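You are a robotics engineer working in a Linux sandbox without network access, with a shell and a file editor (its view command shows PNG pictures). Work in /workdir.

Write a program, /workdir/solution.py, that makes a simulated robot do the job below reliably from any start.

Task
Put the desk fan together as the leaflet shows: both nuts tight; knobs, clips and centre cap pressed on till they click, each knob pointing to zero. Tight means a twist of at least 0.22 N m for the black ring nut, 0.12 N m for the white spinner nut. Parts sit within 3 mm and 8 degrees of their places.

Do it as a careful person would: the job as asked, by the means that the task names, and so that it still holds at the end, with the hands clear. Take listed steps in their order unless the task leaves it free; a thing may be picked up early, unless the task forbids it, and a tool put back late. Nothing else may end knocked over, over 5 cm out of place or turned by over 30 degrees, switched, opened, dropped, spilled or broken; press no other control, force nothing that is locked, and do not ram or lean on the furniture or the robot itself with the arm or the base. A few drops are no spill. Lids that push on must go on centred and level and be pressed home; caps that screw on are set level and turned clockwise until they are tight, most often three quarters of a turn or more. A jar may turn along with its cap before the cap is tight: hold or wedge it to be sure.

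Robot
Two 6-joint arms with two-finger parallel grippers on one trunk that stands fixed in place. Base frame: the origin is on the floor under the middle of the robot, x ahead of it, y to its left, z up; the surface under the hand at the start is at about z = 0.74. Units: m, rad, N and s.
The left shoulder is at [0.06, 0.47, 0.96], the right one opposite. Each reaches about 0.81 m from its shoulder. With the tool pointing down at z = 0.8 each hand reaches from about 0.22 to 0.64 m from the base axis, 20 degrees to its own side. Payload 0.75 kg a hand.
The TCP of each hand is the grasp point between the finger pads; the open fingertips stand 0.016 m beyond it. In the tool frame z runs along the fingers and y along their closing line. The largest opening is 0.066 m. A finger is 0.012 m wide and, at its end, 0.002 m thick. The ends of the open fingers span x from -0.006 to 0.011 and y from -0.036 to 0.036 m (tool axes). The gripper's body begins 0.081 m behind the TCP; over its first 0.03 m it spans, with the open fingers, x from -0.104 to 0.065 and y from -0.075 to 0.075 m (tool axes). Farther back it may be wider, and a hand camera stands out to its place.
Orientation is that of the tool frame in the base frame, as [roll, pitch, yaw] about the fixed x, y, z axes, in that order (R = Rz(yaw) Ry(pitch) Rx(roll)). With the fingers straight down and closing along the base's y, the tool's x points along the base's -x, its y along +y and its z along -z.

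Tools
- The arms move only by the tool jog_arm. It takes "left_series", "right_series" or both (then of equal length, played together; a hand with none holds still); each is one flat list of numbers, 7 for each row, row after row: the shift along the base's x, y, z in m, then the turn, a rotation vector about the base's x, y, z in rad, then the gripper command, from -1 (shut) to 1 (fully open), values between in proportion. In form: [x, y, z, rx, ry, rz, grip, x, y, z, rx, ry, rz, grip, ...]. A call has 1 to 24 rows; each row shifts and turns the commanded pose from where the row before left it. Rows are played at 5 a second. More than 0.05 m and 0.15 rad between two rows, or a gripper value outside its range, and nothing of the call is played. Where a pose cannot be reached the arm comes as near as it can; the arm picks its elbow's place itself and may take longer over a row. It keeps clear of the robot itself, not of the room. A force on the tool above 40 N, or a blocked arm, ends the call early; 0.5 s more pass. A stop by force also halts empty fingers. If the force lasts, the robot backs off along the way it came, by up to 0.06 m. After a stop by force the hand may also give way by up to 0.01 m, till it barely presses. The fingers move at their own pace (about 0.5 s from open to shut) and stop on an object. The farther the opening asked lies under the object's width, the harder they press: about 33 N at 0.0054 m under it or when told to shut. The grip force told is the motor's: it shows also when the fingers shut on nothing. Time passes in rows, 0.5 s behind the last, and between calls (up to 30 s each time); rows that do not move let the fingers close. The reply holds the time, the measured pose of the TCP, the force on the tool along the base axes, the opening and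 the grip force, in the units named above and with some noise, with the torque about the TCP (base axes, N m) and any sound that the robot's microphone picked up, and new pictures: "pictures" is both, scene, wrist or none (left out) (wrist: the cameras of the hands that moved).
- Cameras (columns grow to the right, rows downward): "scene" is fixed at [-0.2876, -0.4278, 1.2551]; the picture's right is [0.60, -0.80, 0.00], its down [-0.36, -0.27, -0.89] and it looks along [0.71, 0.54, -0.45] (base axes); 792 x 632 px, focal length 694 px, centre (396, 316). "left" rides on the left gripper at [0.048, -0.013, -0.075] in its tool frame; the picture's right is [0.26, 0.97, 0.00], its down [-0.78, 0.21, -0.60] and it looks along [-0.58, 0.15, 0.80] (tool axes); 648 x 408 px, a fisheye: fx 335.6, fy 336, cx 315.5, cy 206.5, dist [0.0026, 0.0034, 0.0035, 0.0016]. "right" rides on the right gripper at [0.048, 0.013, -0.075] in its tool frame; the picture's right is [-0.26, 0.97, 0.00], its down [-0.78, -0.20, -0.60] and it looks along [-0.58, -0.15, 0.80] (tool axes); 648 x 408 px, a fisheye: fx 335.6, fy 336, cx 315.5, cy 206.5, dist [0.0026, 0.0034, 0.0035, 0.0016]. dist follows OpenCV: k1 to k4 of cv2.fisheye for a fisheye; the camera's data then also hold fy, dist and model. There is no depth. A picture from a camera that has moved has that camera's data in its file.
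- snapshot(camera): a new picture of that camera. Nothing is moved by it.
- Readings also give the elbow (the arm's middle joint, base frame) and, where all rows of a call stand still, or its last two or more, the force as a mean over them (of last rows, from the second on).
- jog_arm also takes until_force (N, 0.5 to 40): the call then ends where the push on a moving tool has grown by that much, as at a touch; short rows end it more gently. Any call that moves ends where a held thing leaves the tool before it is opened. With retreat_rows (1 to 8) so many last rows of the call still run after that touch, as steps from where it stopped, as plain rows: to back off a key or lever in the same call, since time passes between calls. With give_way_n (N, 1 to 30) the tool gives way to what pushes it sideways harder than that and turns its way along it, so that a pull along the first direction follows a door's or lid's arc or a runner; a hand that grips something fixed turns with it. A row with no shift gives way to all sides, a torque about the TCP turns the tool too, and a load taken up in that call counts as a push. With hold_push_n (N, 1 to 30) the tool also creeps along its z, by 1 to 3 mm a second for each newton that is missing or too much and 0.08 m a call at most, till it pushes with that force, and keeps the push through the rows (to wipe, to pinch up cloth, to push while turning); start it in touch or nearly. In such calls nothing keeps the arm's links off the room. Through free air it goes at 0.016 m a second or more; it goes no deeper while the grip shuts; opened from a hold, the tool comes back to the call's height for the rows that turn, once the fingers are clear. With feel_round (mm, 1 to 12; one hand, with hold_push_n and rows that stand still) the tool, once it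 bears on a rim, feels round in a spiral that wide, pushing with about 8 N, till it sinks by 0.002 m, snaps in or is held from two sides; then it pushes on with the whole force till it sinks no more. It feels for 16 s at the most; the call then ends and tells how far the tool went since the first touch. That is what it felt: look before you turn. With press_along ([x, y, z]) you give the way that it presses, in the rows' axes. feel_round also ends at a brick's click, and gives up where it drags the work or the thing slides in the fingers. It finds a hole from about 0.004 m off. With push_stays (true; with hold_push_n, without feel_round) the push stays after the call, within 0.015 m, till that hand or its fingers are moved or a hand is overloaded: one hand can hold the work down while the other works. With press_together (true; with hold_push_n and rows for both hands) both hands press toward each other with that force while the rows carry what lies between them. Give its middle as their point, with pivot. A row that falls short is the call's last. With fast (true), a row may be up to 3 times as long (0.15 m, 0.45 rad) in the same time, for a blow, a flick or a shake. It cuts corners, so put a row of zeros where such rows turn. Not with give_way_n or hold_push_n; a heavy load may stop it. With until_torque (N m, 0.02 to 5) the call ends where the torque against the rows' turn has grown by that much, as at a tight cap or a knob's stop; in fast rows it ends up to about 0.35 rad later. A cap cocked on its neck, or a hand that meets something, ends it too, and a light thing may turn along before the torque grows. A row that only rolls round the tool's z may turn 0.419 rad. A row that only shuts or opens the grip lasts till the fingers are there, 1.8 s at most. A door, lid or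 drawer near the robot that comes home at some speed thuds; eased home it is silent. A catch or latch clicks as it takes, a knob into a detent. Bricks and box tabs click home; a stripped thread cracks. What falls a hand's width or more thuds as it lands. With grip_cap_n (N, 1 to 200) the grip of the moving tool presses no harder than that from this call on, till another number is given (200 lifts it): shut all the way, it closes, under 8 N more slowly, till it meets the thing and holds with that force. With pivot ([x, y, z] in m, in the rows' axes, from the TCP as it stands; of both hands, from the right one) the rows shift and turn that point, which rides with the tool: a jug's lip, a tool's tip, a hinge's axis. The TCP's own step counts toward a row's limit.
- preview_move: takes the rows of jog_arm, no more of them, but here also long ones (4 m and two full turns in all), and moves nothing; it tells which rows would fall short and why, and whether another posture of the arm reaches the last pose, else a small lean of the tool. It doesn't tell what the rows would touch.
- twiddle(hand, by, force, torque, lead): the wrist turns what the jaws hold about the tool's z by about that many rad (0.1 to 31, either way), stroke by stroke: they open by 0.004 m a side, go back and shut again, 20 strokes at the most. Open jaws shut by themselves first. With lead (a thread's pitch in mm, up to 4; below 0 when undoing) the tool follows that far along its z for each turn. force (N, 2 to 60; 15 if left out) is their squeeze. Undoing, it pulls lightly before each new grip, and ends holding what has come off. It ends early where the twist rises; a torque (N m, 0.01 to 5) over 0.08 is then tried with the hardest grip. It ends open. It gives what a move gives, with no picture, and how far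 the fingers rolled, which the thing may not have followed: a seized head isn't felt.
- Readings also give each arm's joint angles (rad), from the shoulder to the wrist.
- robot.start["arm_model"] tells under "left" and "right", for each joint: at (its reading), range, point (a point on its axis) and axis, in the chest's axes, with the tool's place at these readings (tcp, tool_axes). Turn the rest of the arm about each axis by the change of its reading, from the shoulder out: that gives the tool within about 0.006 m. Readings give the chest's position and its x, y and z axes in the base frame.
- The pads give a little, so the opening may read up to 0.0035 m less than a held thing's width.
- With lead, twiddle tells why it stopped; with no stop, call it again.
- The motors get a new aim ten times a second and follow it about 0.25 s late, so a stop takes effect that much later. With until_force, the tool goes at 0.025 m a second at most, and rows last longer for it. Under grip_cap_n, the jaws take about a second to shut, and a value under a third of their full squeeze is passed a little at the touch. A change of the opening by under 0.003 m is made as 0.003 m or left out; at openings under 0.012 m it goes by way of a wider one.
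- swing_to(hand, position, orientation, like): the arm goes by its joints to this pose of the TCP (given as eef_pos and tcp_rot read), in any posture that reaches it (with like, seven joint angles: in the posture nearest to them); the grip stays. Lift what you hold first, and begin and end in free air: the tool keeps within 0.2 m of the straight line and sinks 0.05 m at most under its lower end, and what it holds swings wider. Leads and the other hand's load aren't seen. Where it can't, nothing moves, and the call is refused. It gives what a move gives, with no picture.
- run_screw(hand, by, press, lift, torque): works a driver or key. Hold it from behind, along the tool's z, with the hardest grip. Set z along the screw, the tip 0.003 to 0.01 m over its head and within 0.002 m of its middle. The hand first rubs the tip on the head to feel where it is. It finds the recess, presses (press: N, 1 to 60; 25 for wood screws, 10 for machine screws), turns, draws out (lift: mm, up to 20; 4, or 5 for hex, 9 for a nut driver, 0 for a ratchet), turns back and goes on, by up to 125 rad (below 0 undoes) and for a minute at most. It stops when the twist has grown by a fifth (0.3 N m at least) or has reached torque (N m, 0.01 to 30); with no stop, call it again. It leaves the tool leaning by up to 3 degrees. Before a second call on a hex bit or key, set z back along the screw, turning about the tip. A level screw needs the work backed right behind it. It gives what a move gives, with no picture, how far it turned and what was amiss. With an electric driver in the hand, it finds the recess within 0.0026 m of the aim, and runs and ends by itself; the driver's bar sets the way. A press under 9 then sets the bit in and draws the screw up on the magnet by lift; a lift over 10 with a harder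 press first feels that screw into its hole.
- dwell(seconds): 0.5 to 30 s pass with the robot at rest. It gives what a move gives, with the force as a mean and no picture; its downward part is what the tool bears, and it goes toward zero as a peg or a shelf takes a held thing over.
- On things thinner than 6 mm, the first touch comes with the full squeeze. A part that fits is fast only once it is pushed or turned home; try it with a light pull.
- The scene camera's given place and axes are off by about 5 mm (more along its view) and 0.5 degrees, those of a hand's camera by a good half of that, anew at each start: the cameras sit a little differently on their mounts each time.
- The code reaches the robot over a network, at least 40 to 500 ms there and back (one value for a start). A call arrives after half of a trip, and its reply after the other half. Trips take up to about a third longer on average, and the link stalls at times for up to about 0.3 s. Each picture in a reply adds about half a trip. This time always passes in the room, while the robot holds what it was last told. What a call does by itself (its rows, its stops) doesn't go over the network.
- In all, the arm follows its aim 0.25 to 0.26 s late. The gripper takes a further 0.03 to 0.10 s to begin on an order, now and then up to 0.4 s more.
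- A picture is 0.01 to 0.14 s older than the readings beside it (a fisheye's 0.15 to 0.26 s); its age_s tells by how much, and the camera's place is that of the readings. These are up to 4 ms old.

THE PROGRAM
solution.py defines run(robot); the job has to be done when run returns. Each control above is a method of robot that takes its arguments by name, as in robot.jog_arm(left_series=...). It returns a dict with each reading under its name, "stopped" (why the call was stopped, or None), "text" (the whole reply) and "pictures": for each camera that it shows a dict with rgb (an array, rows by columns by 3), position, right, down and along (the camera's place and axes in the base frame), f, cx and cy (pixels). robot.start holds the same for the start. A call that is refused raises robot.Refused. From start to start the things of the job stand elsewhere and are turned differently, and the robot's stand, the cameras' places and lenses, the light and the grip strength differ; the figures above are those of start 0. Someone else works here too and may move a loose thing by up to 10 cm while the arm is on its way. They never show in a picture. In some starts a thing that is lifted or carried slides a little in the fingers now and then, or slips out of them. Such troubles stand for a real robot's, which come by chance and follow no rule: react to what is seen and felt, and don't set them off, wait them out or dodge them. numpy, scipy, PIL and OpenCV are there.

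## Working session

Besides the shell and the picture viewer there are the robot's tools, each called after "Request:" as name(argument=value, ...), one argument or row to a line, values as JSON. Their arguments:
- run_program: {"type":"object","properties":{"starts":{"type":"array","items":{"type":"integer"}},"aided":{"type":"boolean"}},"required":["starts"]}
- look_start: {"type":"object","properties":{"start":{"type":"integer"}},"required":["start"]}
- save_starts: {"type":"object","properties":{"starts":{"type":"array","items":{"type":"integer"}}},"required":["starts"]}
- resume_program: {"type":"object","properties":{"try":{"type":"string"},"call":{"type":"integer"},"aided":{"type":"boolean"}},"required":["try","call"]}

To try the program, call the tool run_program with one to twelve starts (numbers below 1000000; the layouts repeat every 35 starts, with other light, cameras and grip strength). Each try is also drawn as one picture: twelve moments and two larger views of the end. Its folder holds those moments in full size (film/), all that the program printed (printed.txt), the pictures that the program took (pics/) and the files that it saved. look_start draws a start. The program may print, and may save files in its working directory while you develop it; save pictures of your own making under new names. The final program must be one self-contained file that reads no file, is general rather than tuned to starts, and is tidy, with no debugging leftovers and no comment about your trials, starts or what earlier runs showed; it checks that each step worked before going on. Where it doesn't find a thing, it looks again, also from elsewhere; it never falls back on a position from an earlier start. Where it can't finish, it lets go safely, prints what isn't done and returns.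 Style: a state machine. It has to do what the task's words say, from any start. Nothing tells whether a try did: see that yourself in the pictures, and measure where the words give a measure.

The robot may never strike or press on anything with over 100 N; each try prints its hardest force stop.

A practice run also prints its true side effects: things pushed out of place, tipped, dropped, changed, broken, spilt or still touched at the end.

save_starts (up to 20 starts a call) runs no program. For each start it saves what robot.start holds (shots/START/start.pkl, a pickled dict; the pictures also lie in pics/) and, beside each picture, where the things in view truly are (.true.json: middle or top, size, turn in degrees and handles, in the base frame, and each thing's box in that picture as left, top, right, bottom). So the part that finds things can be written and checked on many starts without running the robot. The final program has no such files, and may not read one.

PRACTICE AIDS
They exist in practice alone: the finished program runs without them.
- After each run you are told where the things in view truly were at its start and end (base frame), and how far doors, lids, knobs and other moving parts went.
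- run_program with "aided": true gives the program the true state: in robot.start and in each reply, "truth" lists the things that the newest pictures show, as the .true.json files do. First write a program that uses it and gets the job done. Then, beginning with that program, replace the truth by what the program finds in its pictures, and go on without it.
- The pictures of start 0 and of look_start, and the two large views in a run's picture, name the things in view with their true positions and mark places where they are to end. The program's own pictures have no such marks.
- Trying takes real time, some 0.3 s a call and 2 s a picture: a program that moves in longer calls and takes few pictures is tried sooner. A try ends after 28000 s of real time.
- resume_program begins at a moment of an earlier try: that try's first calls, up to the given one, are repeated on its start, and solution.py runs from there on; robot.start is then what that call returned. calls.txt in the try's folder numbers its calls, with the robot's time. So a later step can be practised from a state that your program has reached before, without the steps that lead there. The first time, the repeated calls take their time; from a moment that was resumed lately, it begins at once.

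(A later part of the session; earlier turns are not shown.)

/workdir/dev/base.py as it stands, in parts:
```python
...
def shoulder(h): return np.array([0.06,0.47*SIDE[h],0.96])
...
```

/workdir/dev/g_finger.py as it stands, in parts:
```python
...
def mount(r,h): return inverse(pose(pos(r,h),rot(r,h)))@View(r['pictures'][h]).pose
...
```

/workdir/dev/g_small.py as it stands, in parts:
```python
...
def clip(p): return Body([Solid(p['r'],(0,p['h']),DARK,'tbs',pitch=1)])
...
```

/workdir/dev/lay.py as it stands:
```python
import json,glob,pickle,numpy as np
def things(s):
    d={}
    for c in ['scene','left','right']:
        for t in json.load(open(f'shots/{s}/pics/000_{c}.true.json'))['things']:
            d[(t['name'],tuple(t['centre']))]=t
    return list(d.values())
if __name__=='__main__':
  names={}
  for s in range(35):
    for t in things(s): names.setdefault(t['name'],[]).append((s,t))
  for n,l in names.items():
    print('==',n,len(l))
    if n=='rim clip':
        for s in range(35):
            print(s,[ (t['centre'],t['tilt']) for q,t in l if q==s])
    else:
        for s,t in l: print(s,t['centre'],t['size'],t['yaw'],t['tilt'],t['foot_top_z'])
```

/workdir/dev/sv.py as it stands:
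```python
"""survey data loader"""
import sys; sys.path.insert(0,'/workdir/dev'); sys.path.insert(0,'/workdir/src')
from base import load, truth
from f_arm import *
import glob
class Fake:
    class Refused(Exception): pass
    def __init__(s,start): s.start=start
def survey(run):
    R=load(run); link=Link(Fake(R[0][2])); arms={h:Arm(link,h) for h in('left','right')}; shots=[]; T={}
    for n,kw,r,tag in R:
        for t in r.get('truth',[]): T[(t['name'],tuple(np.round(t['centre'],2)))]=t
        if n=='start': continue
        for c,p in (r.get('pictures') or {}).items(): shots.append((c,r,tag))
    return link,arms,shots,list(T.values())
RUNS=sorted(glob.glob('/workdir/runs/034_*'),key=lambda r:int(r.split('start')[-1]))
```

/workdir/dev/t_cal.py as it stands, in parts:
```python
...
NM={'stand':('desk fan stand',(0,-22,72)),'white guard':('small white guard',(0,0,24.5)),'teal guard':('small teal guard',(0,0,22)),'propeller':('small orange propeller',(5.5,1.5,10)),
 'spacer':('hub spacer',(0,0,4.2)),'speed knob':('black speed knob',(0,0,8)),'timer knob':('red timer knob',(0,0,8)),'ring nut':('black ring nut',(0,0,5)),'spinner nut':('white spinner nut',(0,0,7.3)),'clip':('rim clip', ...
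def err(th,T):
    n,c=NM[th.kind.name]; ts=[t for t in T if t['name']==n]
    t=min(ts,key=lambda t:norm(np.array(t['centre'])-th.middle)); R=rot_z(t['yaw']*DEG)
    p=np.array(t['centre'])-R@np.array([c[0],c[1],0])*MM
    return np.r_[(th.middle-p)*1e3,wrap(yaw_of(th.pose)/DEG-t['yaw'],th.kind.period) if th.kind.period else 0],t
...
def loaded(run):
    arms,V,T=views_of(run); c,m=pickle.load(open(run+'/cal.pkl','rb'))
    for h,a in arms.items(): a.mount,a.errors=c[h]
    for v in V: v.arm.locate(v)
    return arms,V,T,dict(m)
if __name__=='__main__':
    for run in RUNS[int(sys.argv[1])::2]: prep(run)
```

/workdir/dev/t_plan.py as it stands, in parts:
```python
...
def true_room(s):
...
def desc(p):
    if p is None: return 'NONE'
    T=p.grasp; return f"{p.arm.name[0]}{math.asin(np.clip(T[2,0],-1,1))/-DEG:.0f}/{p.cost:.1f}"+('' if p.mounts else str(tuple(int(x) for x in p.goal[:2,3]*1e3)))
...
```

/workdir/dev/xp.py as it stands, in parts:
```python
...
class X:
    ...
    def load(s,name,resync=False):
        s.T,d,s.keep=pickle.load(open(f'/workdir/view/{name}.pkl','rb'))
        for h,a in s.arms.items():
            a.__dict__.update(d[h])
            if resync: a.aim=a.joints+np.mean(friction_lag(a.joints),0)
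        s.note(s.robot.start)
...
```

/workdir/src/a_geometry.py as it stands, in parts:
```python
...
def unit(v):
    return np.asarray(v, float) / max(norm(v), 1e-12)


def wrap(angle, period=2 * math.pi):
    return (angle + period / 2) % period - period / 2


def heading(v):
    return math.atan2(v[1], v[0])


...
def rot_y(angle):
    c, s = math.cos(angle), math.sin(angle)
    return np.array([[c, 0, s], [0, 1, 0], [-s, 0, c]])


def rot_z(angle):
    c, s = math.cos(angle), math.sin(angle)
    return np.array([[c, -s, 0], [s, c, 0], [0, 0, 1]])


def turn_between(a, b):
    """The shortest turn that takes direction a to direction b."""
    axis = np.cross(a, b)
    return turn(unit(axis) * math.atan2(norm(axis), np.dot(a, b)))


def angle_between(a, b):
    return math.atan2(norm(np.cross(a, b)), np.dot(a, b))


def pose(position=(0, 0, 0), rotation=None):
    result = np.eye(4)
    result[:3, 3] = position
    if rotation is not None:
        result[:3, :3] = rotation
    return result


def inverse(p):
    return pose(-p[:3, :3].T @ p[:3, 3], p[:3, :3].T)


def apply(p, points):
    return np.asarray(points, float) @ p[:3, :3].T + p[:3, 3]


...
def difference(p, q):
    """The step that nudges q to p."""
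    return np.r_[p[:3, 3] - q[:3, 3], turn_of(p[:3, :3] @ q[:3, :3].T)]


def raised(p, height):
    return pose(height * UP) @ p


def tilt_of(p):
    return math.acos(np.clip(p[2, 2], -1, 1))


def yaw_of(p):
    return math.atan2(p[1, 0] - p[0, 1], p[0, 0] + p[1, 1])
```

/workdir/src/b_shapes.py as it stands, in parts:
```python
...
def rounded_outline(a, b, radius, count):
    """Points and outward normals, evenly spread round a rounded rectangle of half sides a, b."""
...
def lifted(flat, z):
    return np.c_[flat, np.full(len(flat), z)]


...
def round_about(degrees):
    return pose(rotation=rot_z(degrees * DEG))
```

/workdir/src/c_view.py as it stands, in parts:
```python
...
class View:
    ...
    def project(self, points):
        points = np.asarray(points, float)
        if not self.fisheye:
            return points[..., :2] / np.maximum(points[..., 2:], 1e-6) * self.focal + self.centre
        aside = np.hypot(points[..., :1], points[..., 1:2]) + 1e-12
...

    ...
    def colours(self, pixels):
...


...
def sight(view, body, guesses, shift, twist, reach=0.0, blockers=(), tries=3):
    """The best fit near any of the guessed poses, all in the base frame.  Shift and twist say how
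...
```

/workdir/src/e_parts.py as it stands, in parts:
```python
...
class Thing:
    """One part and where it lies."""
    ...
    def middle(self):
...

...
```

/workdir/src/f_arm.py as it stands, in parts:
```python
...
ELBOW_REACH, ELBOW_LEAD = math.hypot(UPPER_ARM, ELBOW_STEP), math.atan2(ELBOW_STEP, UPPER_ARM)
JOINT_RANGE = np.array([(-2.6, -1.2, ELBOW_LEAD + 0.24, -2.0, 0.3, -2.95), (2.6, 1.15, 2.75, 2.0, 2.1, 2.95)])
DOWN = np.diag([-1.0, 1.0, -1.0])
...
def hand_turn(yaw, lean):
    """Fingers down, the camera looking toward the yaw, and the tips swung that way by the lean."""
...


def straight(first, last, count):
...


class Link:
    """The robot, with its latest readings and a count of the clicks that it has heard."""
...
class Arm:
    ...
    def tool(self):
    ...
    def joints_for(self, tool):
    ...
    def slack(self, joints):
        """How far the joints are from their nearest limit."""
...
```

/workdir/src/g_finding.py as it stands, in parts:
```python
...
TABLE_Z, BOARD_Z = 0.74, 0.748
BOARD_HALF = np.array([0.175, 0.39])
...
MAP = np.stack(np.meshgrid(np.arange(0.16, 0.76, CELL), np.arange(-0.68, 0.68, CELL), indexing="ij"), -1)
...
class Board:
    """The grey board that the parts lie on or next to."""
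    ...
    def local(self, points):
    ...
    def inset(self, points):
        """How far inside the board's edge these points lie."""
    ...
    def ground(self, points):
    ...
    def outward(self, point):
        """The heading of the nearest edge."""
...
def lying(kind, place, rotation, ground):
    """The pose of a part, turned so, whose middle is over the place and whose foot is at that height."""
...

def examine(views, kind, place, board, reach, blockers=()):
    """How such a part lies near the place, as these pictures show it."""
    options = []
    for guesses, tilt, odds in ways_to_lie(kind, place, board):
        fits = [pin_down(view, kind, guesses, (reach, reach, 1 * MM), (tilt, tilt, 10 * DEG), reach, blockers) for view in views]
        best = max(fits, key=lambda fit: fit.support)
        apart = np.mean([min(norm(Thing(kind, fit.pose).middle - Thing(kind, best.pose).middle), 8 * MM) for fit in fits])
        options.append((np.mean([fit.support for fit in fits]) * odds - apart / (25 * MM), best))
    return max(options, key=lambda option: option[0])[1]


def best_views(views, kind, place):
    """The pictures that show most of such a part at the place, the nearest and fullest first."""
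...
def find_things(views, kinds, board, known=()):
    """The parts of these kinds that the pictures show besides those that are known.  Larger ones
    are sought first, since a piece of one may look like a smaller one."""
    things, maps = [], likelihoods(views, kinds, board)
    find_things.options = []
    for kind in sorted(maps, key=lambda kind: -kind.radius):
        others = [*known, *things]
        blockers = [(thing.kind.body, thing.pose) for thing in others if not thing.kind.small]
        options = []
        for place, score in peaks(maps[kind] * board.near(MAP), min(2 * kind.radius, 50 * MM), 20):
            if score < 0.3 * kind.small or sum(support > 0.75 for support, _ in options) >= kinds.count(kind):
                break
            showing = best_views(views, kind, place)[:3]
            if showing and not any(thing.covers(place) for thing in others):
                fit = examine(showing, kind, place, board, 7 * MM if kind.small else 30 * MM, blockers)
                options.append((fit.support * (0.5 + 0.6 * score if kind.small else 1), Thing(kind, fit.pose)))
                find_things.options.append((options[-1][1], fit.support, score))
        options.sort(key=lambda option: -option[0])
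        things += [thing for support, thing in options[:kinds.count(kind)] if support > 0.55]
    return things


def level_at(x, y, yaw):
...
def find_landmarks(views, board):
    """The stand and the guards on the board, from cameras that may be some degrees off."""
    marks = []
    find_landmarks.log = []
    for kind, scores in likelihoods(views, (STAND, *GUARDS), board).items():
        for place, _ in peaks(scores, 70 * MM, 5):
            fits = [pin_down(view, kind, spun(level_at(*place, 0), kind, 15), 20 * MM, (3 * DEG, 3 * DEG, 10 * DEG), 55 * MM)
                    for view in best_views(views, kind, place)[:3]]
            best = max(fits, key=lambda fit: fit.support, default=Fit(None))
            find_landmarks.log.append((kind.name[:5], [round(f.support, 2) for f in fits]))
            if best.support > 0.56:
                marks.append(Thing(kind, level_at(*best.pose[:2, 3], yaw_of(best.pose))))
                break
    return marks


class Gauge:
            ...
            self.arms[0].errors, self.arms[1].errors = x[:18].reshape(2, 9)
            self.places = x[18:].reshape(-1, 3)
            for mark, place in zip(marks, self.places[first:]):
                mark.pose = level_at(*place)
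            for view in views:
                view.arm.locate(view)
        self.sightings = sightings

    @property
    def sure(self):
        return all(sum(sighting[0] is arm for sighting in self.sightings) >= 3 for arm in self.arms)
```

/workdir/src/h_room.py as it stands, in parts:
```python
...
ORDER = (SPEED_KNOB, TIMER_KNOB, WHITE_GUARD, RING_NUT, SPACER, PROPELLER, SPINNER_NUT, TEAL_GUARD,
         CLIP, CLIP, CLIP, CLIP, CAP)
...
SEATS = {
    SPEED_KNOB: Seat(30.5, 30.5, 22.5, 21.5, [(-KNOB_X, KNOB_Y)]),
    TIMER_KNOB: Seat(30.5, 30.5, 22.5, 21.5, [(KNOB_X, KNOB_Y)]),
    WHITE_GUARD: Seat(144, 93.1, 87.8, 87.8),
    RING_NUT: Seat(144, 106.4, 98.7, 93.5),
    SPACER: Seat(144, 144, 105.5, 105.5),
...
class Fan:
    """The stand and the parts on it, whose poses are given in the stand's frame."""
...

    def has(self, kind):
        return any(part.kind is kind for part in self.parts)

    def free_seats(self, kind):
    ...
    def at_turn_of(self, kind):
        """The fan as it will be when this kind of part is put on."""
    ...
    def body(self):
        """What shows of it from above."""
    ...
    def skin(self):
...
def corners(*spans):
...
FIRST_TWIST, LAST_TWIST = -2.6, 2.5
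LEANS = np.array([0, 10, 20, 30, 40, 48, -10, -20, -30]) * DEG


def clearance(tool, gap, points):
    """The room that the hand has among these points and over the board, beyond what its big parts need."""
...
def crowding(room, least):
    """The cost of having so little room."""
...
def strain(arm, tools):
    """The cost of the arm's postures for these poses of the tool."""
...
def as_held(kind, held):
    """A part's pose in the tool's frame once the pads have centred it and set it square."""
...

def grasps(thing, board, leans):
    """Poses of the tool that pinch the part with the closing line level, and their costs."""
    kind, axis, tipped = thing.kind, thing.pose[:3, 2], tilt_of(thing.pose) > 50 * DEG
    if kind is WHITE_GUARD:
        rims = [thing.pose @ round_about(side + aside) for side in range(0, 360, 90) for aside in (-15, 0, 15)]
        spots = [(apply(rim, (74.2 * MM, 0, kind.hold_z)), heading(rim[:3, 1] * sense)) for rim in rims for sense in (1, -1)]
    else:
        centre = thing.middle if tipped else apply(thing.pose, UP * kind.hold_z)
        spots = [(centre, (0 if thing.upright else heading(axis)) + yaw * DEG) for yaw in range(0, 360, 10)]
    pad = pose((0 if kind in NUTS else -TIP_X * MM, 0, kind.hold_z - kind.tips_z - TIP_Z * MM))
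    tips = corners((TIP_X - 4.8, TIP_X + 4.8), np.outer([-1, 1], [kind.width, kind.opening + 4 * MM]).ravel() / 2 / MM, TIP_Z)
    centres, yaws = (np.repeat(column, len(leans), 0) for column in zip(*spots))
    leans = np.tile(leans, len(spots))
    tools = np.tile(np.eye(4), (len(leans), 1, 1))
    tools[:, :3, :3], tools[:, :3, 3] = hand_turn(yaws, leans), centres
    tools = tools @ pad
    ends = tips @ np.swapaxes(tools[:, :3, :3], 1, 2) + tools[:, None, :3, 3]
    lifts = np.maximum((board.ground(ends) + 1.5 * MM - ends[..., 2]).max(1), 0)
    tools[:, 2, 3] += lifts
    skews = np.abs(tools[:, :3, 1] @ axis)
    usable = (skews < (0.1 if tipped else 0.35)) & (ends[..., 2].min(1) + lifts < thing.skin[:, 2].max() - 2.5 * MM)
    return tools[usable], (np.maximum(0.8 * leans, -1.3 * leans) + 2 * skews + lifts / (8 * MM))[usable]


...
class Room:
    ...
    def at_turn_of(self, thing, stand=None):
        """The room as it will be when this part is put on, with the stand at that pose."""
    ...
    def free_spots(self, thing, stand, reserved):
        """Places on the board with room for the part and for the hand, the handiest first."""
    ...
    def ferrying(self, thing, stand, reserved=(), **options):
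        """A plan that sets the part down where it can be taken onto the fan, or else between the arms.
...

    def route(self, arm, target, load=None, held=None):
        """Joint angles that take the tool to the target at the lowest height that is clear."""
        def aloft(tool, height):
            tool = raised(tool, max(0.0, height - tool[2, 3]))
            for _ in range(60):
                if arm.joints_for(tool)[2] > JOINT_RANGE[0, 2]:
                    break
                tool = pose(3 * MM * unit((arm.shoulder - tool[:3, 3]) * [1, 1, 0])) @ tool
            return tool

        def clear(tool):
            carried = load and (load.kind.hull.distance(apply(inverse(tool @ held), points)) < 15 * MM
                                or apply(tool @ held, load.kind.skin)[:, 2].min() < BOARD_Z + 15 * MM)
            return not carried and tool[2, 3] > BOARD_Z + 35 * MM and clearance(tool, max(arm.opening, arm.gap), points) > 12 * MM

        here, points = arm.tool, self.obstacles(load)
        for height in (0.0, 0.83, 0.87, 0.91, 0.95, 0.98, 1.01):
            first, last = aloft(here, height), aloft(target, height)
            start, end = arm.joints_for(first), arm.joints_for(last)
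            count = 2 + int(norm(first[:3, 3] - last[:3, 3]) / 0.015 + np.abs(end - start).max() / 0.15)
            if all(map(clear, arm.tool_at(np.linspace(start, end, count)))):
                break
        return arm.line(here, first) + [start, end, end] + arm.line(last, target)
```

```bash
cd /workdir; sed -i 's/JOINT_RANGE = np.array(\[(-2.6, -1.2, ELBOW_LEAD + 0.24, -2.0, 0.3, -2.95), (2.6, 1.15, 2.75, 2.0, 2.1, 2.95)\])/JOINT_RANGE = np.array([(-2.6, -1.2, ELBOW_LEAD + 0.24, -2.0, 0.22, -2.95), (2.6, 1.2, 2.75, 2.0, 2.1, 2.95)])/' src/f_arm.py; grep -n JOINT_RANGE src/f_arm.py | head -1; cd dev; python3 t_why.py | grep -v near; python3 - <<'E'
from t_plan import *
for s,name in((2,'propeller'),(13,'spinner nut')):
    room=true_room(s); x=max(.355,room.board.pose[0,3]-.175+.07); room.fan.pose=level_at(x,0,-math.pi/2)
    th=[t for t in room.things if t.kind.name==name][0]
    for r in (room,room.at_turn_of(th)):
        sp=r.free_spots(th,room.fan.pose,()); print(s,len(sp),[tuple((p*1e3).round()) for p in sp[:6]],desc(r.ferrying(th,room.fan.pose)))
E
```

```text
10:JOINT_RANGE = np.array([(-2.6, -1.2, ELBOW_LEAD + 0.24, -2.0, 0.22, -2.95), (2.6, 1.2, 2.75, 2.0, 2.1, 2.95)])
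14 speed knob [634.  32. 756.] 0 board [463. -32.] []
   324 3
     [-11.9  15.    6.7  48.  -40.    1.    inf]
     [-12.1  15.    6.7  48.  -50.    1.    inf]
     [-12.4  15.    6.7  48.  -30.    1.    inf]
28 ring nut [626.  49. 753.] 0 board [450.   5.] []
   324 8
     [ -2.4  15.    6.2  40.  -40.    1.    inf]
     [ -2.4  15.    6.2  40.  -20.    1.    inf]
     [ -2.4  15.    6.2  40.  -30.    1.    inf]
30 clip [653. -90. 746.] 180 board [455.  54.] []
   324 8
     [ 2.4  2.4  6.8 40.  49.  -1.   inf]
     [ 1.2  2.3  6.8 40.  39.  -1.   inf]
     [-2.1  4.2  6.8 40.  19.  -1.   inf]
2 propeller [623.  243.2 757.9] 11 board [ 452. -150.] []
   324 108
     [ 15.   15.    5.4  40.  -40.    1.    0. ]
     [ 15.   15.    5.3 -10.  140.    1.    0. ]
     [ 15.   15.    5.3  20.  -30.    1.    0. ]
13 spinner nut [633. 180. 753.] 36 board [452.  50.] [('leaflet', [0.761, 0.113, 0.873], [0.42, 0.193, 0.265], -89.0)]
   126 29
     [ 12.4  15.    6.2 -20.  170.    1.    0. ]
     [12.4 15.   6.7 20.  -0.   1.   0. ]
     [ 11.   15.    6.9 -20.  180.    1.    0. ]
2 8 [(np.float64(400.0), np.float64(-200.0)), (np.float64(490.0), np.float64(-140.0)), (np.float64(460.0), np.float64(-170.0)), (np.float64(520.0), np.float64(-140.0)), (np.float64(400.0), np.float64(-440.0)), (np.float64(400.0), np.float64(-380.0))] NONE
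2 11 [(np.float64(520.0), np.float64(-110.0)), (np.float64(520.0), np.float64(-140.0)), (np.float64(490.0), np.float64(-140.0)), (np.float64(400.0), np.float64(-200.0)), (np.float64(460.0), np.float64(-170.0)), (np.float64(370.0), np.float64(-230.0))] NONE
13 54 [(np.float64(520.0), np.float64(70.0)), (np.float64(490.0), np.float64(70.0)), (np.float64(580.0), np.float64(370.0)), (np.float64(370.0), np.float64(160.0)), (np.float64(460.0), np.float64(100.0)), (np.float64(580.0), np.float64(400.0))] NONE
13 124 [(np.float64(490.0), np.float64(250.0)), (np.float64(550.0), np.float64(220.0)), (np.float64(520.0), np.float64(250.0)), (np.float64(460.0), np.float64(250.0)), (np.float64(580.0), np.float64(220.0)), (np.float64(520.0), np.float64(220.0))] NONE
```

```bash
cd /workdir; df -h . | tail -1; du -sh runs; ls runs/034_start0/pics | head -6; du -sh runs/034_start0/*; head -5 runs/034_start0/calls.txt | cut -c1-200; cat runs/034_start0/pics/$(ls runs/034_start0/pics | grep json | sed -n 8p) | head -c 600; nproc; free -m
```

```text
/dev/vda        252G  2.8G   79G   4% /
1.3G	runs
000_left.json
000_left.png
000_right.json
000_right.png
000_scene.json
000_scene.png
4.0K	runs/034_start0/cal.pkl
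4.0K	runs/034_start0/calls.txt
2.5M	runs/034_start0/film
1.2M	runs/034_start0/film.png
9.3M	runs/034_start0/pics
0	runs/034_start0/printed.txt
19M	runs/034_start0/rec.pkl
4.0K	runs/034_start0/solution.py
4.0K	runs/034_start0/things.pkl
1 2.8 s jog_arm
2 6.3 s jog_arm
3 6.8 s snapshot
4 9.1 s jog_arm
5 12.0 s jog_arm
{"position": [0.435, 0.1601, 1.0626], "right": [0.0038, 0.9996, -0.0285], "down": [0.751, 0.016, 0.6601], "along": [0.6603, -0.0238, -0.7506], "f": 335.6, "cx": 315.5, "cy": 206.5, "fy": 336.0, "dist": [0.0026, 0.0034, 0.0035, 0.0016], "model": "fisheye", "age_s": 0.201}2
               total        used        free      shared  buff/cache   available
Mem:            3984         327        3579          13         299        3657
Swap:              0           0           0
```

```bash
cd /workdir/dev; cat > t_hole.py <<'E'
from t_cal import *
from h_room import *
KINDS={k.name:k for k in ORDER+(STAND,)}
np.set_printoptions(precision=2)
for run in RUNS:
    arms,V,T,marks=loaded(run); b,ths=pickle.load(open(run+'/things.pkl','rb')); out=[]
    for n,p in ths:
        k=KINDS[n]
        if k not in (*KNOBS,SPINNER_NUT,CLIP,CAP): continue
        th=Thing(k,p); e,t=err(th,T)
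        if t['tilt']>150: p=lying(k,th.middle[:2]-[.002,.001],np.eye(3),TABLE_Z)
        R=[]
        for v in best_views(V,k,th.middle[:2])[:4]:
            w=sight(v,k.body,[p],(2*MM,2*MM,1*MM),.02,4*MM).pose
            eye=apply(inverse(w),v.pose[:3,3])
            for z,sense in((k.height,1),(0,-1)):
                f=sense*unit(eye-z*UP)[2]
                if f>0.35:
                    c,r=(np.median(v.colours(v.project(apply(inverse(v.pose)@w,lifted(rounded_outline(*[s*k.radius]*3,12)[0],z)))).mean(1)) for s in(0.12,0.7))
                    R.append((sense,round(f,1),round(float(c)),round(float(r))))
        if t['tilt']>50 or any((c+5)/(r+5)<.88 for _,_,c,r in R): print(run[-7:],n,t['tilt'],R)
E
python3 t_hole.py
```

```text
_start0 clip 0 [(1, np.float64(0.9), 74, 69), (1, np.float64(0.8), 98, 92), (1, np.float64(0.7), 40, 51), (1, np.float64(0.5), 44, 64)]
_start0 clip 0 [(1, np.float64(0.9), 68, 62), (1, np.float64(0.9), 104, 89), (1, np.float64(0.9), 65, 75), (1, np.float64(0.4), 42, 57)]
_start2 clip 0 [(1, np.float64(0.9), 84, 73), (1, np.float64(0.9), 98, 85), (1, np.float64(0.6), 60, 86), (1, np.float64(0.6), 66, 79)]
_start4 clip 0 [(1, np.float64(0.9), 77, 67), (1, np.float64(0.6), 55, 73), (1, np.float64(0.7), 49, 62)]
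_start4 clip 0 [(1, np.float64(0.9), 95, 86), (1, np.float64(0.7), 64, 71), (1, np.float64(0.8), 58, 63), (1, np.float64(0.8), 74, 85)]
_start4 clip 0 [(1, np.float64(1.0), 128, 105), (1, np.float64(0.9), 92, 92), (1, np.float64(0.8), 56, 60), (1, np.float64(0.7), 58, 74)]
_start7 speed knob 29 [(1, np.float64(0.9), 61, 50), (1, np.float64(0.4), 55, 73)]
_start7 clip 0 [(1, np.float64(0.7), 59, 58), (1, np.float64(1.0), 73, 58), (1, np.float64(0.9), 66, 58), (1, np.float64(0.6), 44, 57)]
_start7 clip 0 [(1, np.float64(0.9), 88, 74), (1, np.float64(0.8), 50, 51), (1, np.float64(0.7), 62, 68), (1, np.float64(0.5), 60, 93)]
_start7 clip 0 [(1, np.float64(0.9), 104, 80), (1, np.float64(0.9), 63, 56), (1, np.float64(0.5), 34, 42), (1, np.float64(0.6), 50, 57)]
_start7 clip 0 [(1, np.float64(1.0), 75, 59), (1, np.float64(0.9), 58, 54), (1, np.float64(0.7), 47, 57), (1, np.float64(0.7), 43, 54)]
start12 clip 0 [(1, np.float64(0.9), 50, 53), (1, np.float64(0.8), 70, 64), (1, np.float64(0.5), 52, 79), (1, np.float64(0.6), 53, 82)]
start12 clip 0 [(1, np.float64(0.8), 69, 66), (1, np.float64(0.6), 58, 84), (1, np.float64(0.9), 76, 70), (1, np.float64(0.7), 59, 84)]
start12 clip 0 [(1, np.float64(0.9), 84, 69), (1, np.float64(0.8), 51, 51), (1, np.float64(0.7), 51, 60), (1, np.float64(0.4), 52, 55)]
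start14 clip 0 [(1, np.float64(1.0), 79, 72), (1, np.float64(0.8), 66, 83), (1, np.float64(0.8), 55, 58), (1, np.float64(0.7), 54, 69)]
start14 clip 0 [(1, np.float64(0.8), 63, 61), (1, np.float64(0.9), 78, 69), (1, np.float64(0.9), 86, 86), (1, np.float64(0.8), 60, 70)]
start14 clip 0 [(1, np.float64(0.9), 66, 67), (1, np.float64(0.8), 67, 77), (1, np.float64(0.6), 72, 99), (1, np.float64(0.7), 48, 68)]
start18 clip 0 [(1, np.float64(1.0), 77, 63), (1, np.float64(0.9), 63, 59), (1, np.float64(0.6), 54, 62), (1, np.float64(0.6), 43, 51)]
start18 clip 0 [(1, np.float64(1.0), 70, 57), (1, np.float64(0.8), 61, 60), (1, np.float64(0.7), 52, 55), (1, np.float64(0.4), 39, 53)]
start18 clip 0 [(1, np.float64(0.7), 58, 65), (1, np.float64(0.9), 73, 66), (1, np.float64(0.9), 91, 81), (1, np.float64(0.5), 46, 66)]
start22 clip 0 [(1, np.float64(0.7), 70, 71), (1, np.float64(0.9), 82, 76), (1, np.float64(0.8), 97, 92), (1, np.float64(0.7), 64, 76)]
start22 clip 0 [(1, np.float64(0.7), 73, 65), (1, np.float64(0.9), 93, 79), (1, np.float64(0.9), 101, 96), (1, np.float64(0.6), 93, 130)]
start22 clip 0 [(1, np.float64(0.9), 124, 102), (1, np.float64(0.9), 67, 64), (1, np.float64(0.6), 44, 57), (1, np.float64(0.5), 51, 67)]
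start25 speed knob 0 [(1, np.float64(1.0), 94, 71), (1, np.float64(0.9), 105, 83), (1, np.float64(0.7), 129, 90), (1, np.float64(0.7), 76, 106)]
start25 timer knob 0 [(1, np.float64(0.9), 117, 101), (1, np.float64(0.8), 146, 132), (1, np.float64(0.7), 158, 146), (1, np.float64(0.5), 155, 182)]
start25 clip 0 [(1, np.float64(0.9), 69, 65), (1, np.float64(0.9), 104, 87), (1, np.float64(0.5), 79, 117), (1, np.float64(0.6), 70, 106)]
start25 clip 0 [(1, np.float64(1.0), 127, 101), (1, np.float64(0.9), 89, 80), (1, np.float64(0.6), 84, 116), (1, np.float64(0.8), 91, 98)]
start25 clip 90 [(1, np.float64(0.4), 35, 75)]
start30 clip 0 [(1, np.float64(1.0), 62, 55), (1, np.float64(0.8), 83, 77), (1, np.float64(0.7), 52, 61), (1, np.float64(0.6), 46, 70)]
start30 clip 0 [(1, np.float64(0.9), 82, 73), (1, np.float64(0.8), 54, 64), (1, np.float64(0.6), 47, 78), (1, np.float64(0.7), 58, 77)]
start30 clip 0 [(1, np.float64(0.9), 79, 73), (1, np.float64(0.9), 50, 47), (1, np.float64(0.8), 47, 58), (1, np.float64(0.5), 28, 46)]
start30 clip 180 [(1, np.float64(0.7), 31, 69), (1, np.float64(0.8), 30, 64), (1, np.float64(0.7), 28, 63), (1, np.float64(0.7), 36, 65)]
start32 clip 0 [(1, np.float64(1.0), 95, 79), (1, np.float64(0.8), 78, 68), (1, np.float64(0.6), 74, 95), (1, np.float64(0.7), 64, 74)]
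start32 clip 0 [(1, np.float64(0.8), 77, 73), (1, np.float64(0.9), 54, 63), (1, np.float64(0.5), 44, 73), (1, np.float64(0.6), 71, 104)]
start32 clip 0 [(1, np.float64(0.9), 56, 54), (1, np.float64(0.8), 84, 80), (1, np.float64(0.8), 58, 62), (1, np.float64(0.6), 52, 72)]
start33 clip 0 [(1, np.float64(0.9), 86, 74), (1, np.float64(0.9), 166, 167), (1, np.float64(0.8), 74, 86), (1, np.float64(0.8), 78, 78)]
start33 clip 0 [(1, np.float64(0.8), 55, 62), (1, np.float64(0.7), 66, 73), (1, np.float64(0.7), 52, 70), (1, np.float64(0.5), 49, 76)]
start33 clip 0 [(1, np.float64(1.0), 81, 70), (1, np.float64(0.8), 58, 60), (1, np.float64(0.8), 83, 77), (1, np.float64(0.7), 78, 108)]
```

```bash
cd /workdir/dev; cat > t_hole.py <<'E'
from t_cal import *
from h_room import *
KINDS={k.name:k for k in ORDER+(STAND,)}
np.set_printoptions(precision=2); A=[]
for run in RUNS:
    arms,V,T,marks=loaded(run); b,ths=pickle.load(open(run+'/things.pkl','rb')); out=[]
    for n,p in ths:
        k=KINDS[n]
        if k not in (*KNOBS,SPINNER_NUT,CLIP,CAP): continue
        th=Thing(k,p); e,t=err(th,T)
        if t['tilt']>150: p=lying(k,th.middle[:2]-[.002,.001],np.eye(3),TABLE_Z)
        R=[]
        for v in best_views(V,k,th.middle[:2])[:(4 if t['tilt']<50 else 10)]:
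            w=sight(v,k.body,[p],(2*MM,2*MM,1*MM),.02,4*MM).pose
            eye=apply(inverse(w),v.pose[:3,3])
            for z,sense in((k.height-.8*MM,1),(0,-1)):
                f=sense*unit(eye-z*UP)[2]
                if f>0.35:
                    c,r=(np.quantile(v.colours(v.project(apply(inverse(v.pose)@w,lifted(rounded_outline(*[s*k.radius]*3,12)[0],z)))).mean(1),q) for s,q in((0.12,.5),(0.65,.3)))
                    R.append((sense,round(float(f),1),round(float((c+5)/(r+5)),2)))
        if t['tilt']>50: print(run[-7:],n,t['tilt'],R)
        else: A+=[(r[2],r[1],n,r[0]) for r in R]
print(len(A),sorted(A)[:12])
E
python3 t_hole.py
```

```text
start25 clip 90 [(1, 0.4, 0.56)]
start30 clip 180 [(1, 0.7, 0.56), (1, 0.8, 0.66), (1, 0.7, 0.66), (1, 0.7, 0.76), (1, 0.6, 0.79), (1, 0.5, 0.91), (1, 0.5, 0.89), (1, 0.6, 0.75), (1, 0.6, 0.76), (1, 0.6, 0.82)]
353 [(0.81, 0.5, 'clip', 1), (0.82, 0.5, 'clip', 1), (0.83, 0.5, 'clip', 1), (0.84, 0.6, 'clip', 1), (0.84, 0.6, 'clip', 1), (0.85, 0.5, 'clip', 1), (0.86, 0.5, 'clip', 1), (0.87, 0.7, 'clip', 1), (0.88, 0.5, 'clip', 1), (0.88, 0.5, 'clip', 1), (0.88, 0.6, 'clip', 1), (0.89, 0.5, 'clip', 1)]
```

```bash
cd /workdir; python3 - <<'E'
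import re
p='src/g_finding.py'; s=open(p).read()
s=s.replace('''def examine(views, kind, place, board, reach, blockers=()):
    """How such a part lies near the place, as these pictures show it."""''','''def end_for_end(views, kind, where):
    """The pose, turned over if the end that shows best says so: the blind hole is in the underside."""
    ends = [(sense * unit(apply(inverse(where), view.pose[:3, 3]) - z * UP)[2], sense, z, view)
            for view in views for z, sense in ((kind.height - 0.8 * MM, 1), (0.0, -1))]
    facing, sense, z, view = max(ends, key=lambda end: end[0])
    if kind not in (*KNOBS, SPINNER_NUT, CLIP, CAP) or facing < 0.35:
        return where
    rings = [lifted(rounded_outline(*[share * kind.radius] * 3, 12)[0], z) for share in (0.12, 0.65)]
    centre, around = (view.colours(view.project(apply(inverse(view.pose) @ where, ring))).mean(1) + 5 for ring in rings)
    hollow = np.median(centre) < 0.76 * np.quantile(around, 0.3)
    return where @ pose(kind.height * UP, DOWN) if hollow == (sense > 0) else where


def examine(views, kind, place, board, reach, blockers=()):
    """How such a part lies near the place, as these pictures show it."""''')
s=s.replace('''        options.append((np.mean([fit.support for fit in fits]) * odds - apart / (25 * MM), best))
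    return max(options, key=lambda option: option[0])[1]
''','''        options.append((np.mean([fit.support for fit in fits]) * odds - apart / (25 * MM), best))
    return max(options, key=lambda option: option[0])[1]
''')
s=s.replace("    find_things.options = []\n","    find_things.options = []  # DEBUG\n").replace("fit.support, score))\n        options.sort","fit.support, score))  # DEBUG\n        options.sort")
s=s.replace("    find_landmarks.log = []\n","    find_landmarks.log = []  # DEBUG\n").replace("[round(f.support, 2) for f in fits]))\n","[round(f.support, 2) for f in fits]))  # DEBUG\n")
open(p,'w').write(s)

p='src/h_room.py'; s=open(p).read()
head=s[:s.index('def grasps(')]
tail='''def tip_heights(tools, gaps, board):
    """How high the lowest corner of the fingertips stands over the ground at these openings."""
    tips = corners((TIP_X - 4.8, TIP_X + 4.8), np.outer([-1, 1], gaps).ravel() / 2 / MM, TIP_Z)
    ends = tips @ np.swapaxes(tools[..., :3, :3], -1, -2) + tools[..., None, :3, 3]
    return (ends[..., 2] - board.ground(ends)).min(-1), ends[..., 2].min(-1)


def grasps(thing, board, leans):
    """Poses of the tool that pinch the part with the closing line level, and their costs."""
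    kind, axis, tipped = thing.kind, thing.pose[:3, 2], tilt_of(thing.pose) > 50 * DEG
    if kind is WHITE_GUARD:
        rims = [thing.pose @ round_about(side + aside) for side in range(0, 360, 90) for aside in (-15, 0, 15)]
        spots = [(apply(rim, (74.2 * MM, 0, kind.hold_z)), heading(rim[:3, 1] * sense)) for rim in rims for sense in (1, -1)]
    else:
        centre = thing.middle if tipped else apply(thing.pose, UP * kind.hold_z)
        spots = [(centre, (0 if thing.upright else heading(axis)) + yaw * DEG) for yaw in range(0, 360, 10)]
    pad = pose((0 if kind in NUTS else -TIP_X * MM, 0, kind.hold_z - kind.tips_z - TIP_Z * MM))
    centres, yaws = (np.repeat(column, len(leans), 0) for column in zip(*spots))
    leans = np.tile(leans, len(spots))
    tools = np.tile(np.eye(4), (len(leans), 1, 1))
    tools[:, :3, :3], tools[:, :3, 3] = hand_turn(yaws, leans), centres
    tools = tools @ pad
    heights, lowest = tip_heights(tools, [kind.width, kind.opening + 4 * MM], board)
    lifts = np.maximum(1.5 * MM - heights, 0)
    tools[:, 2, 3] += lifts
    skews = np.abs(tools[:, :3, 1] @ axis)
    usable = (skews < (0.1 if tipped else 0.35)) & (lowest + lifts < thing.skin[:, 2].max() - 2.5 * MM)
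    return tools[usable], (np.maximum(0.8 * leans, -1.3 * leans) + 2 * skews + lifts / (8 * MM))[usable]


def looking_at(arm, point, distance, yaw, lean):
    """The pose of the tool at which the hand's camera has the point in clear view."""
    rotation = hand_turn(yaw, lean)
    return pose(point - rotation @ (unit((-0.35, 0.14 * arm.side, 0.92)) * distance + arm.mount[:3, 3]), rotation)


class Plan:
    """Which arm takes a part with which pose of the tool, and where part and tool end: on the fan,
    or down on the board."""

    def __init__(self, thing, arm, grasp, goal, end, mounts, cost):
        self.thing, self.arm, self.grasp, self.goal, self.end = thing, arm, grasp, goal, end
        self.mounts, self.cost, self.onward = mounts, cost, math.inf


def cheapest(plans):
    return min(filter(None, plans), key=lambda plan: plan.cost, default=None)


class Room:
    """What is known of the table: the board, the fan and the loose parts."""

    def __init__(self, arms, board, fan, things):
        self.arms, self.board, self.fan, self.things = arms, board, fan, things
        self.near = None
        front = max([BOARD_HALF[0] + 0.035] + [board.local(thing.middle)[0] + 0.03 for thing in things])
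        across, up = np.meshgrid(np.arange(-0.36, 0.37, 0.012), np.arange(0.0, 0.27, 0.012))
        self.leaflet = apply(board.pose, np.stack([front + 0.5 * up, across, up + TABLE_Z - BOARD_Z], -1).reshape(-1, 3))

    def obstacles(self, without=None, near=None):
        skins = [thing.skin for thing in self.things if thing is not without]
        if without is None or without.kind is not STAND:
            skins.append(self.fan.skin)
        points = np.concatenate([self.leaflet, *skins])
        return points if near is None else points[norm(points[:, :2] - near[:2], axis=1) < 0.28]

    def blockers(self, thing):
        """The large things that may hide some of this one."""
        shown = [(other.kind.body, other.pose) for other in self.things if not other.kind.small and other is not thing]
        return [(body, where) for body, where in shown + [(STAND.body, self.fan.pose)]
                if norm(where[:3, 3] - thing.middle) < 0.2]

    def without(self, *things):
        room = copy.copy(self)
        room.things = [thing for thing in self.things if thing not in things]
        return room

    def at_turn_of(self, kind, stand):
        """The room as it will be when such a part is put on, with the stand at that pose."""
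        room = self.without(*(thing for thing in self.things if ORDER.index(thing.kind) < ORDER.index(kind)))
        room.fan, room.near = self.fan.at_turn_of(kind), None
        room.fan.pose = stand
        return room

    def pick_cost(self, thing, tool, around):
        kind, own = thing.kind, thing.skin
        cost = crowding(min(clearance(raised(tool, h), kind.opening, around) for h in (0, kind.hover)), 2.5 * MM)
        if kind is PROPELLER:
            blades = own[norm(kind.skin[:, :2], axis=1) > 16 * MM]
            return cost + 0.5 * crowding(min(clearance(tool, gap, blades) for gap in (kind.width, kind.opening)), 0.5 * MM)
        return cost + (math.inf if clearance(tool, kind.opening, own) < 0.5 * MM else 0)

    def reach_costs(self, arm, thing, tools):
        """The costs of the arm's postures at these grasps, and of departing from the plan in hand."""
        costs = strain(arm, tools) + strain(arm, raised(tools, thing.kind.hover))
        if self.near:
            costs += [0.4 * (arm is not self.near.arm or norm(difference(tool, self.near.grasp)) > 0.1) for tool in tools]
        return costs

    def can_pick(self, thing):
        tools, around = grasps(thing, self.board, LEANS)[0], self.obstacles(thing, thing.middle)
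        reached = np.min([self.reach_costs(arm, thing, tools) for arm in self.arms], 0) < math.inf
        return any(self.pick_cost(thing, tool, around) < math.inf for tool in tools[reached])

    def goal_costs(self, arm, kind, ends, goals, mounts):
        """The costs of these poses of the tool at the goals, as far as posture and sight go."""
        seat = SEATS[kind]
        rise = seat.top - seat.end + 12 * MM if mounts else 30 * MM
        costs = strain(arm, ends) + strain(arm, raised(ends, rise))
        if not mounts:
            sunk = np.maximum(-tip_heights(ends, [kind.release], self.board)[0], 0)
            costs += np.where(sunk < 3 * MM, sunk / (3 * MM), np.inf)
        elif kind in NUTS:
            costs += np.abs(arm.joints_for(ends)[..., 5] - FIRST_TWIST)
        elif kind in (*KNOBS, CLIP):
            inward = self.fan.pose[:2, 3] - goals[:, :2, 3]
            facing = -(ends[..., :2, 0] * inward).sum(-1) / norm(inward, axis=-1) / norm(ends[..., :2, 0], axis=-1)
            costs += np.where(facing > (-1 if kind is CLIP else -0.3), 0.3 * (1 - facing), np.inf)
        return costs, rise

    def best_plan(self, thing, goals, mounts, holder=None):
        """The cheapest way to take the part to one of the goals.  The holder is an arm that has it already."""
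        kind, best = thing.kind, None
        around, there = self.obstacles(thing, thing.middle), self.obstacles(thing, goals[0, :3, 3])
        leans = LEANS[:1] if mounts and kind in NUTS else LEANS
        tools, own_costs = (holder.tool[None], np.zeros(1)) if holder else grasps(thing, self.board, leans)
        if not len(tools):
            return None
        helds = [inverse(tool) @ thing.pose for tool in tools]
        ends = goals[None] @ np.array([inverse(held if holder else as_held(kind, held)) for held in helds])[:, None]
        picks, places = {}, {}
        for arm in [holder] if holder else self.arms:
            at_goals, rise = self.goal_costs(arm, kind, ends, goals, mounts)
            costs = (own_costs + (0 if holder else self.reach_costs(arm, thing, tools)))[:, None] + at_goals
            for i, j in zip(*np.unravel_index(np.argsort(costs, axis=None), costs.shape)):
                if costs[i, j] >= (best.cost if best else math.inf):
                    break
                if i not in picks:
                    picks[i] = 0 if holder else self.pick_cost(thing, tools[i], around)
                if picks[i] < math.inf:
                    key = np.round(ends[i, j] * 1000).astype(int).tobytes()
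                    if key not in places:
                        room = min(clearance(raised(ends[i, j], h), kind.release, there) for h in (0, rise / 2, rise))
                        places[key] = crowding(room, (-1 if holder else 1) * MM if mounts else 4 * MM)
                    cost = costs[i, j] + picks[i] + places[key]
                    if cost < (best.cost if best else math.inf):
                        best = Plan(thing, arm, tools[i], goals[j], ends[i, j], mounts, cost)
        return best

    def mounting(self, thing, holder=None):
        """A plan that takes the part straight onto the fan.  A nut has to sit on the wrist's axis."""
        if holder and thing.kind in NUTS:
            held = inverse(holder.tool) @ thing.pose
            fit = norm(held[:2, 3]) < 3 * MM and angle_between(held[:3, 2], -UP) < 7 * DEG
        else:
            fit = holder or tilt_of(thing.pose) < (5 if thing.kind in NUTS else 15) * DEG
        return self.best_plan(thing, self.fan.goals(thing.kind), True, holder) if fit else None

    def free_spots(self, thing, way, spare):
        """Places on the board with room for the part and for the hand, off the stand's way and away
        from the spare place, the handiest first."""
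        radius = thing.kind.radius
        spots = MAP[::12, ::12].reshape(-1, 2)
        spots = spots[self.board.inset(spots) > min(radius, 30 * MM) + 18 * MM]
        for place in [way[-1][:2, 3]] + ([] if spare is None else [spare[:2]]):
            spots = spots[norm(spots - place, axis=1) > 0.125 + radius]
        taken = np.concatenate([self.obstacles(thing), *(apply(where, FOOT) for where in way)])[::3, :2]
        room = np.array([norm(taken - spot, axis=1).min() for spot in spots]) - radius
        reach = np.min([norm(spots - arm.shoulder[:2], axis=1) for arm in self.arms], 0)
        costs = norm(spots - thing.middle[:2], axis=1) + np.abs(reach - 0.45) + 5 * np.maximum(0.07 - room, 0)
        return [spots[k] for k in np.argsort(costs) if room[k] > 20 * MM]

    def ferrying(self, thing, spare=None, holder=None):
        """A plan that sets the part down where it can be taken onto the fan, or else between the arms.
        One that is tipped is turned as far toward upright as the wrist allows, and topples the rest."""
        if not holder and not self.can_pick(thing):
            return None
        kind, tilt = thing.kind, tilt_of(thing.pose)
        way = [self.fan.pose] + [where for leg in self.stand_legs() for where in leg]
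        later = self.at_turn_of(kind, way[-1]).without(thing)
        nearest = min((arm.shoulder - thing.middle for arm in self.arms), key=norm)
        aligned = rot_z(-heading(thing.pose[:3, 2] if tilt < 150 * DEG else nearest)) @ thing.pose[:3, :3]
        spots, yaws = self.free_spots(thing, way, spare), range(0, 360, 30)

        def plan_to(spot, rotation, yaws):
            goals = np.array([lying(kind, spot, rot_z(yaw * DEG) @ rotation, BOARD_Z) for yaw in yaws])
            return self.best_plan(thing, goals, False, holder)

        for swing in dict.fromkeys(np.clip((tilt, tilt - 25 * DEG, 0), 0, 65 * DEG)):
            rotation, plans = rot_y(-swing) @ aligned, []
            for spot in spots[:120:3]:
                plan = plan_to(spot, rotation, yaws)
                if plan is None:
                    continue
                plans.append(plan)
                costs = {yaw: then.cost for yaw in (yaws if kind in KNOBS else [0])
                         if (then := later.mounting(Thing(kind, level_at(*spot, yaw * DEG + yaw_of(rotation)))))}
                if costs and kind in KNOBS:
                    plan = plan_to(spot, rotation, [yaw for yaw in costs if costs[yaw] < min(costs.values()) + 0.4])
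                if costs and plan:
                    plan.onward = min(costs.values())
                    return plan
                if kind in KNOBS and len(plans) > 8:
                    break
            if plans:
                return min(plans, key=lambda plan: plan.cost + 10 * max(norm(plan.goal[:3, 3] - arm.shoulder) for arm in self.arms))
        return None

    def freeing(self, thing):
        """A plan that takes away a neighbour which keeps the hand from this part."""
        near = [other for other in self.things if other is not thing and norm(other.middle - thing.middle) < 0.2]
        near.sort(key=lambda other: (not self.without(other).can_pick(thing), norm(other.middle - thing.middle)))
        return next(filter(None, (self.ferrying(other, thing.middle) for other in near)), None)

    def stand_legs(self):
        """How the stand is slid and then turned to where both arms can work on it, with its knobs
        toward the robot: for each leg, the poses along it."""
        here, yaw = self.fan.pose, yaw_of(self.fan.pose)
        x = max(0.355, 0.07 + self.board.inset((0.355, 0)).clip(max=0.07) * -1 + 0.355)
        placed = abs(here[0, 3] - x) < 0.022 and abs(here[1, 3]) < 0.03
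        facing = yaw if abs(wrap(yaw + 90 * DEG)) < 35 * DEG else -90 * DEG
        ways = []
        for spot in [here[:2, 3]] if placed else [(x, y) for y in (0, -0.015, 0.015)]:
            stops = [level_at(*here[:2, 3], yaw), level_at(*spot, yaw), level_at(*spot, facing)]
            steps = [norm(difference(b, a) / [1, 1, 1, 10, 10, 10]) for a, b in zip(stops, stops[1:])]
            ways.append([straight(a, b, math.ceil(step / 0.022)) for a, b, step in zip(stops, stops[1:], steps) if step > 1e-3])
        return [] if self.fan.has(WHITE_GUARD) else min(ways, key=lambda legs: len(self.in_the_way(legs)))

    def in_the_way(self, legs):
        """The parts that the stand's foot would meet along these legs."""
        def meets(thing, where):
            return (np.abs(apply(inverse(where), thing.skin)[:, :2] / MM - (0, -22)) < (72, 82)).all(1).any()

        return [thing for thing in self.things if any(meets(thing, where) for leg in legs for where in leg)]

    def shoving(self, leg):
        """A plan that moves the stand along the leg, held by its motor."""
        stand, plans = Thing(STAND, level_at(*self.fan.pose[:2, 3], yaw_of(self.fan.pose))), []
        around = self.obstacles(stand)
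        tools, own_costs = grasps(stand, self.board, LEANS[:6])
        paths = np.array([stand.pose, *leg])[None] @ inverse(stand.pose) @ tools[:, None]
        for arm in self.arms:
            jumps = np.abs(np.diff(arm.joints_for(paths), axis=1)).max((1, 2))
            costs = (own_costs + self.reach_costs(arm, stand, tools) + strain(arm, paths).max(1)
                     + strain(arm, raised(paths[:, -1], STAND.hover)) + np.where(jumps < 0.8, 0, np.inf))
            for i in np.argsort(costs)[:min(40, np.isfinite(costs).sum())]:
                cost = costs[i] + self.pick_cost(stand, tools[i], around)
                plans += [Plan(stand, arm, tools[i], leg, paths[i, -1], False, cost)] * (cost < math.inf)
        return cheapest(plans)

    def next_plan(self):
        """What to move next: the stand to its place, a part out of the way, or the next part onto the fan."""
        legs = self.stand_legs()
        for thing in self.in_the_way(legs):
            if plan := self.ferrying(thing) or self.freeing(thing):
                return plan
        if legs:
            return self.shoving(legs[0])
        kind = self.fan.due
        for thing in self.things if kind is WHITE_GUARD else ():
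            if not self.at_turn_of(thing.kind, self.fan.pose).can_pick(thing) and (plan := self.ferrying(thing)):
                return plan
        things = [thing for thing in self.things if thing.kind is kind]
        direct = cheapest(map(self.mounting, things))
        if direct and direct.cost < 2.5:
            return direct
        ferry = cheapest(map(self.ferrying, [direct.thing] if direct else things))
        if direct:
            return ferry if ferry and ferry.onward < direct.cost - 1 else direct
        return ferry or next(filter(None, map(self.freeing, things)), None)

    def vantages(self, arm, point, distance):
        """Poses of the tool in free air from which the arm sees the point."""
        points, ahead = self.obstacles(), heading(point - arm.shoulder)
        tools = [looking_at(arm, point, distance + farther, ahead + aside, lean) for farther, aside, lean in VANTAGES]
        return [tool for tool in tools if arm.slack(arm.joints_for(tool)) > 0 and clearance(tool, FULL_GAP, points) > 14 * MM]

'''
route=s[s.index('    def route(self'):]
s=head+tail+route
s=s.replace('''LEANS = np.array([0, 10, 20, 30, 40, 48, -10, -20, -30]) * DEG
''','''LEANS = np.array([0, 10, 20, 30, 40, 48, -10, -20, -30]) * DEG
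VANTAGES = ((0, -1.5, 0), (0, -0.9, 0.1), (0, -0.5, 0.45), (0, 0, 0.2), (0.06, 0, 0.55), (0, 0.5, 0.45), (0, 0.9, 0.1), (0, 1.5, 0))
FOOT = STAND.body.solids[0].skin(6 * MM)
''')
s=s.replace('''    def has(self, kind):''','''    @property
    def due(self):
        return ORDER[len(self.parts)]

    def has(self, kind):''')
s=s.replace("x = max(0.355, 0.07 + self.board.inset((0.355, 0)).clip(max=0.07) * -1 + 0.355)","x = 0.355 + max(0.07 - self.board.inset((0.355, 0)), 0)")
open(p,'w').write(s)
E
cat > dev/t_plan.py <<'E'
from t_cal import *
from h_room import *
from lay import things as truths
import os; os.chdir('/workdir')
KINDS={k.name:k for k in ORDER+(STAND,)}
def true_room(s):
    link=Link(Fake(pickle.load(open(f'shots/{s}/start.pkl','rb')))); arms=[Arm(link,h) for h in('left','right')]
    T=truths(s); b=[t for t in T if 'board' in t['name']][0]; board=Board.__new__(Board); board.pose=pose([*b['centre'][:2],BOARD_Z],rot_z((b['yaw']+90)*DEG)); things=[]
    for k,(n,c) in NM.items():
        for t in T:
            if t['name']==n:
                R=rot_z(board.outward(np.array(t['centre'])))@rot_y(t['tilt']*DEG)@rot_z(t['yaw']*DEG-board.outward(np.array(t['centre'])))
                things.append(Thing(KINDS[k],pose(np.array(t['centre'])-R@np.array(c)*MM,R)))
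    stand=[t for t in things if t.kind is STAND][0]; things.remove(stand)
    return Room(arms,board,Fan(stand.pose),things)
def desc(p):
    if p is None: return 'NONE'
    T=p.grasp; return f"{p.thing.kind.name[:3]} {p.arm.name[0]}{math.asin(np.clip(T[2,0],-1,1))/-DEG:.0f}/{p.cost:.1f}"+('' if p.mounts or p.thing.kind is STAND else '>'+str(tuple(int(x) for x in p.goal[:2,3]*1e3)).replace(' ',''))
if __name__=='__main__':
  for s in (range(int(sys.argv[1]),35,2) if len(sys.argv)<3 else map(int,sys.argv[2:])):
    room=true_room(s); t0=time.time(); out=[]
    if len(room.things)<13: out.append(f'only {len(room.things)}')
    for i in range(40):
        if len(room.fan.parts)==13: break
        if not any(t.kind is room.fan.due for t in room.things): room.fan.parts.append(Thing(room.fan.due,room.fan.free_seats(room.fan.due)[0])); continue
        p=room.next_plan()
        if p is None: out.append('NONE '+room.fan.due.name); break
        if not p.mounts or p.cost>2.2: out.append(desc(p))
        if p.thing.kind is STAND: room.fan.pose=p.goal[-1]
        elif p.mounts: room.things.remove(p.thing); room.fan.parts.append(Thing(p.thing.kind,inverse(room.fan.pose)@p.goal))
        else:
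            g=p.goal; t=tilt_of(g); R=turn_between(g[:3,2],UP if t<45*DEG else unit(g[:3,2]*[1,1,0]) if t<135*DEG else -UP)@g[:3,:3]
            p.thing.pose=lying(p.thing.kind,Thing(p.thing.kind,g).middle[:2],R,BOARD_Z)
    else: out.append('LOOP')
    print(s,', '.join(out),round(time.time()-t0),flush=True)
E
cd dev; (python3 t_plan.py 0 > /tmp/f0.txt 2>&1 &) ; timeout 550 python3 t_plan.py 1 > /tmp/f1.txt 2>&1; sleep 20; cat /tmp/f0.txt /tmp/f1.txt
```

```text
Traceback (most recent call last):
  File "/workdir/dev/t_plan.py", line 26, in <module>
    p=room.next_plan()
  File "/workdir/src/h_room.py", line 384, in next_plan
    return self.shoving(legs[0])
           ~~~~~~~~~~~~^^^^^^^^^
  File "/workdir/src/h_room.py", line 374, in shoving
    plans += [Plan(stand, arm, tools[i], leg, paths[i, -1], False, cost)] * (cost < math.inf)
             ~~~~~~~~~~~~~~~~~~~~~~~~~~~~~~~~~~~~~~~~~~~~~~~~~~~~~~~~~~~~~^~~~~~~~~~~~~~~~~~~
TypeError: can't multiply sequence by non-int of type 'numpy.bool'
Traceback (most recent call last):
  File "/workdir/dev/t_plan.py", line 26, in <module>
    p=room.next_plan()
  File "/workdir/src/h_room.py", line 384, in next_plan
    return self.shoving(legs[0])
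           ~~~~~~~~~~~~^^^^^^^^^
  File "/workdir/src/h_room.py", line 374, in shoving
    plans += [Plan(stand, arm, tools[i], leg, paths[i, -1], False, cost)] * (cost < math.inf)
             ~~~~~~~~~~~~~~~~~~~~~~~~~~~~~~~~~~~~~~~~~~~~~~~~~~~~~~~~~~~~~^~~~~~~~~~~~~~~~~~~
TypeError: can't multiply sequence by non-int of type 'numpy.bool'
```

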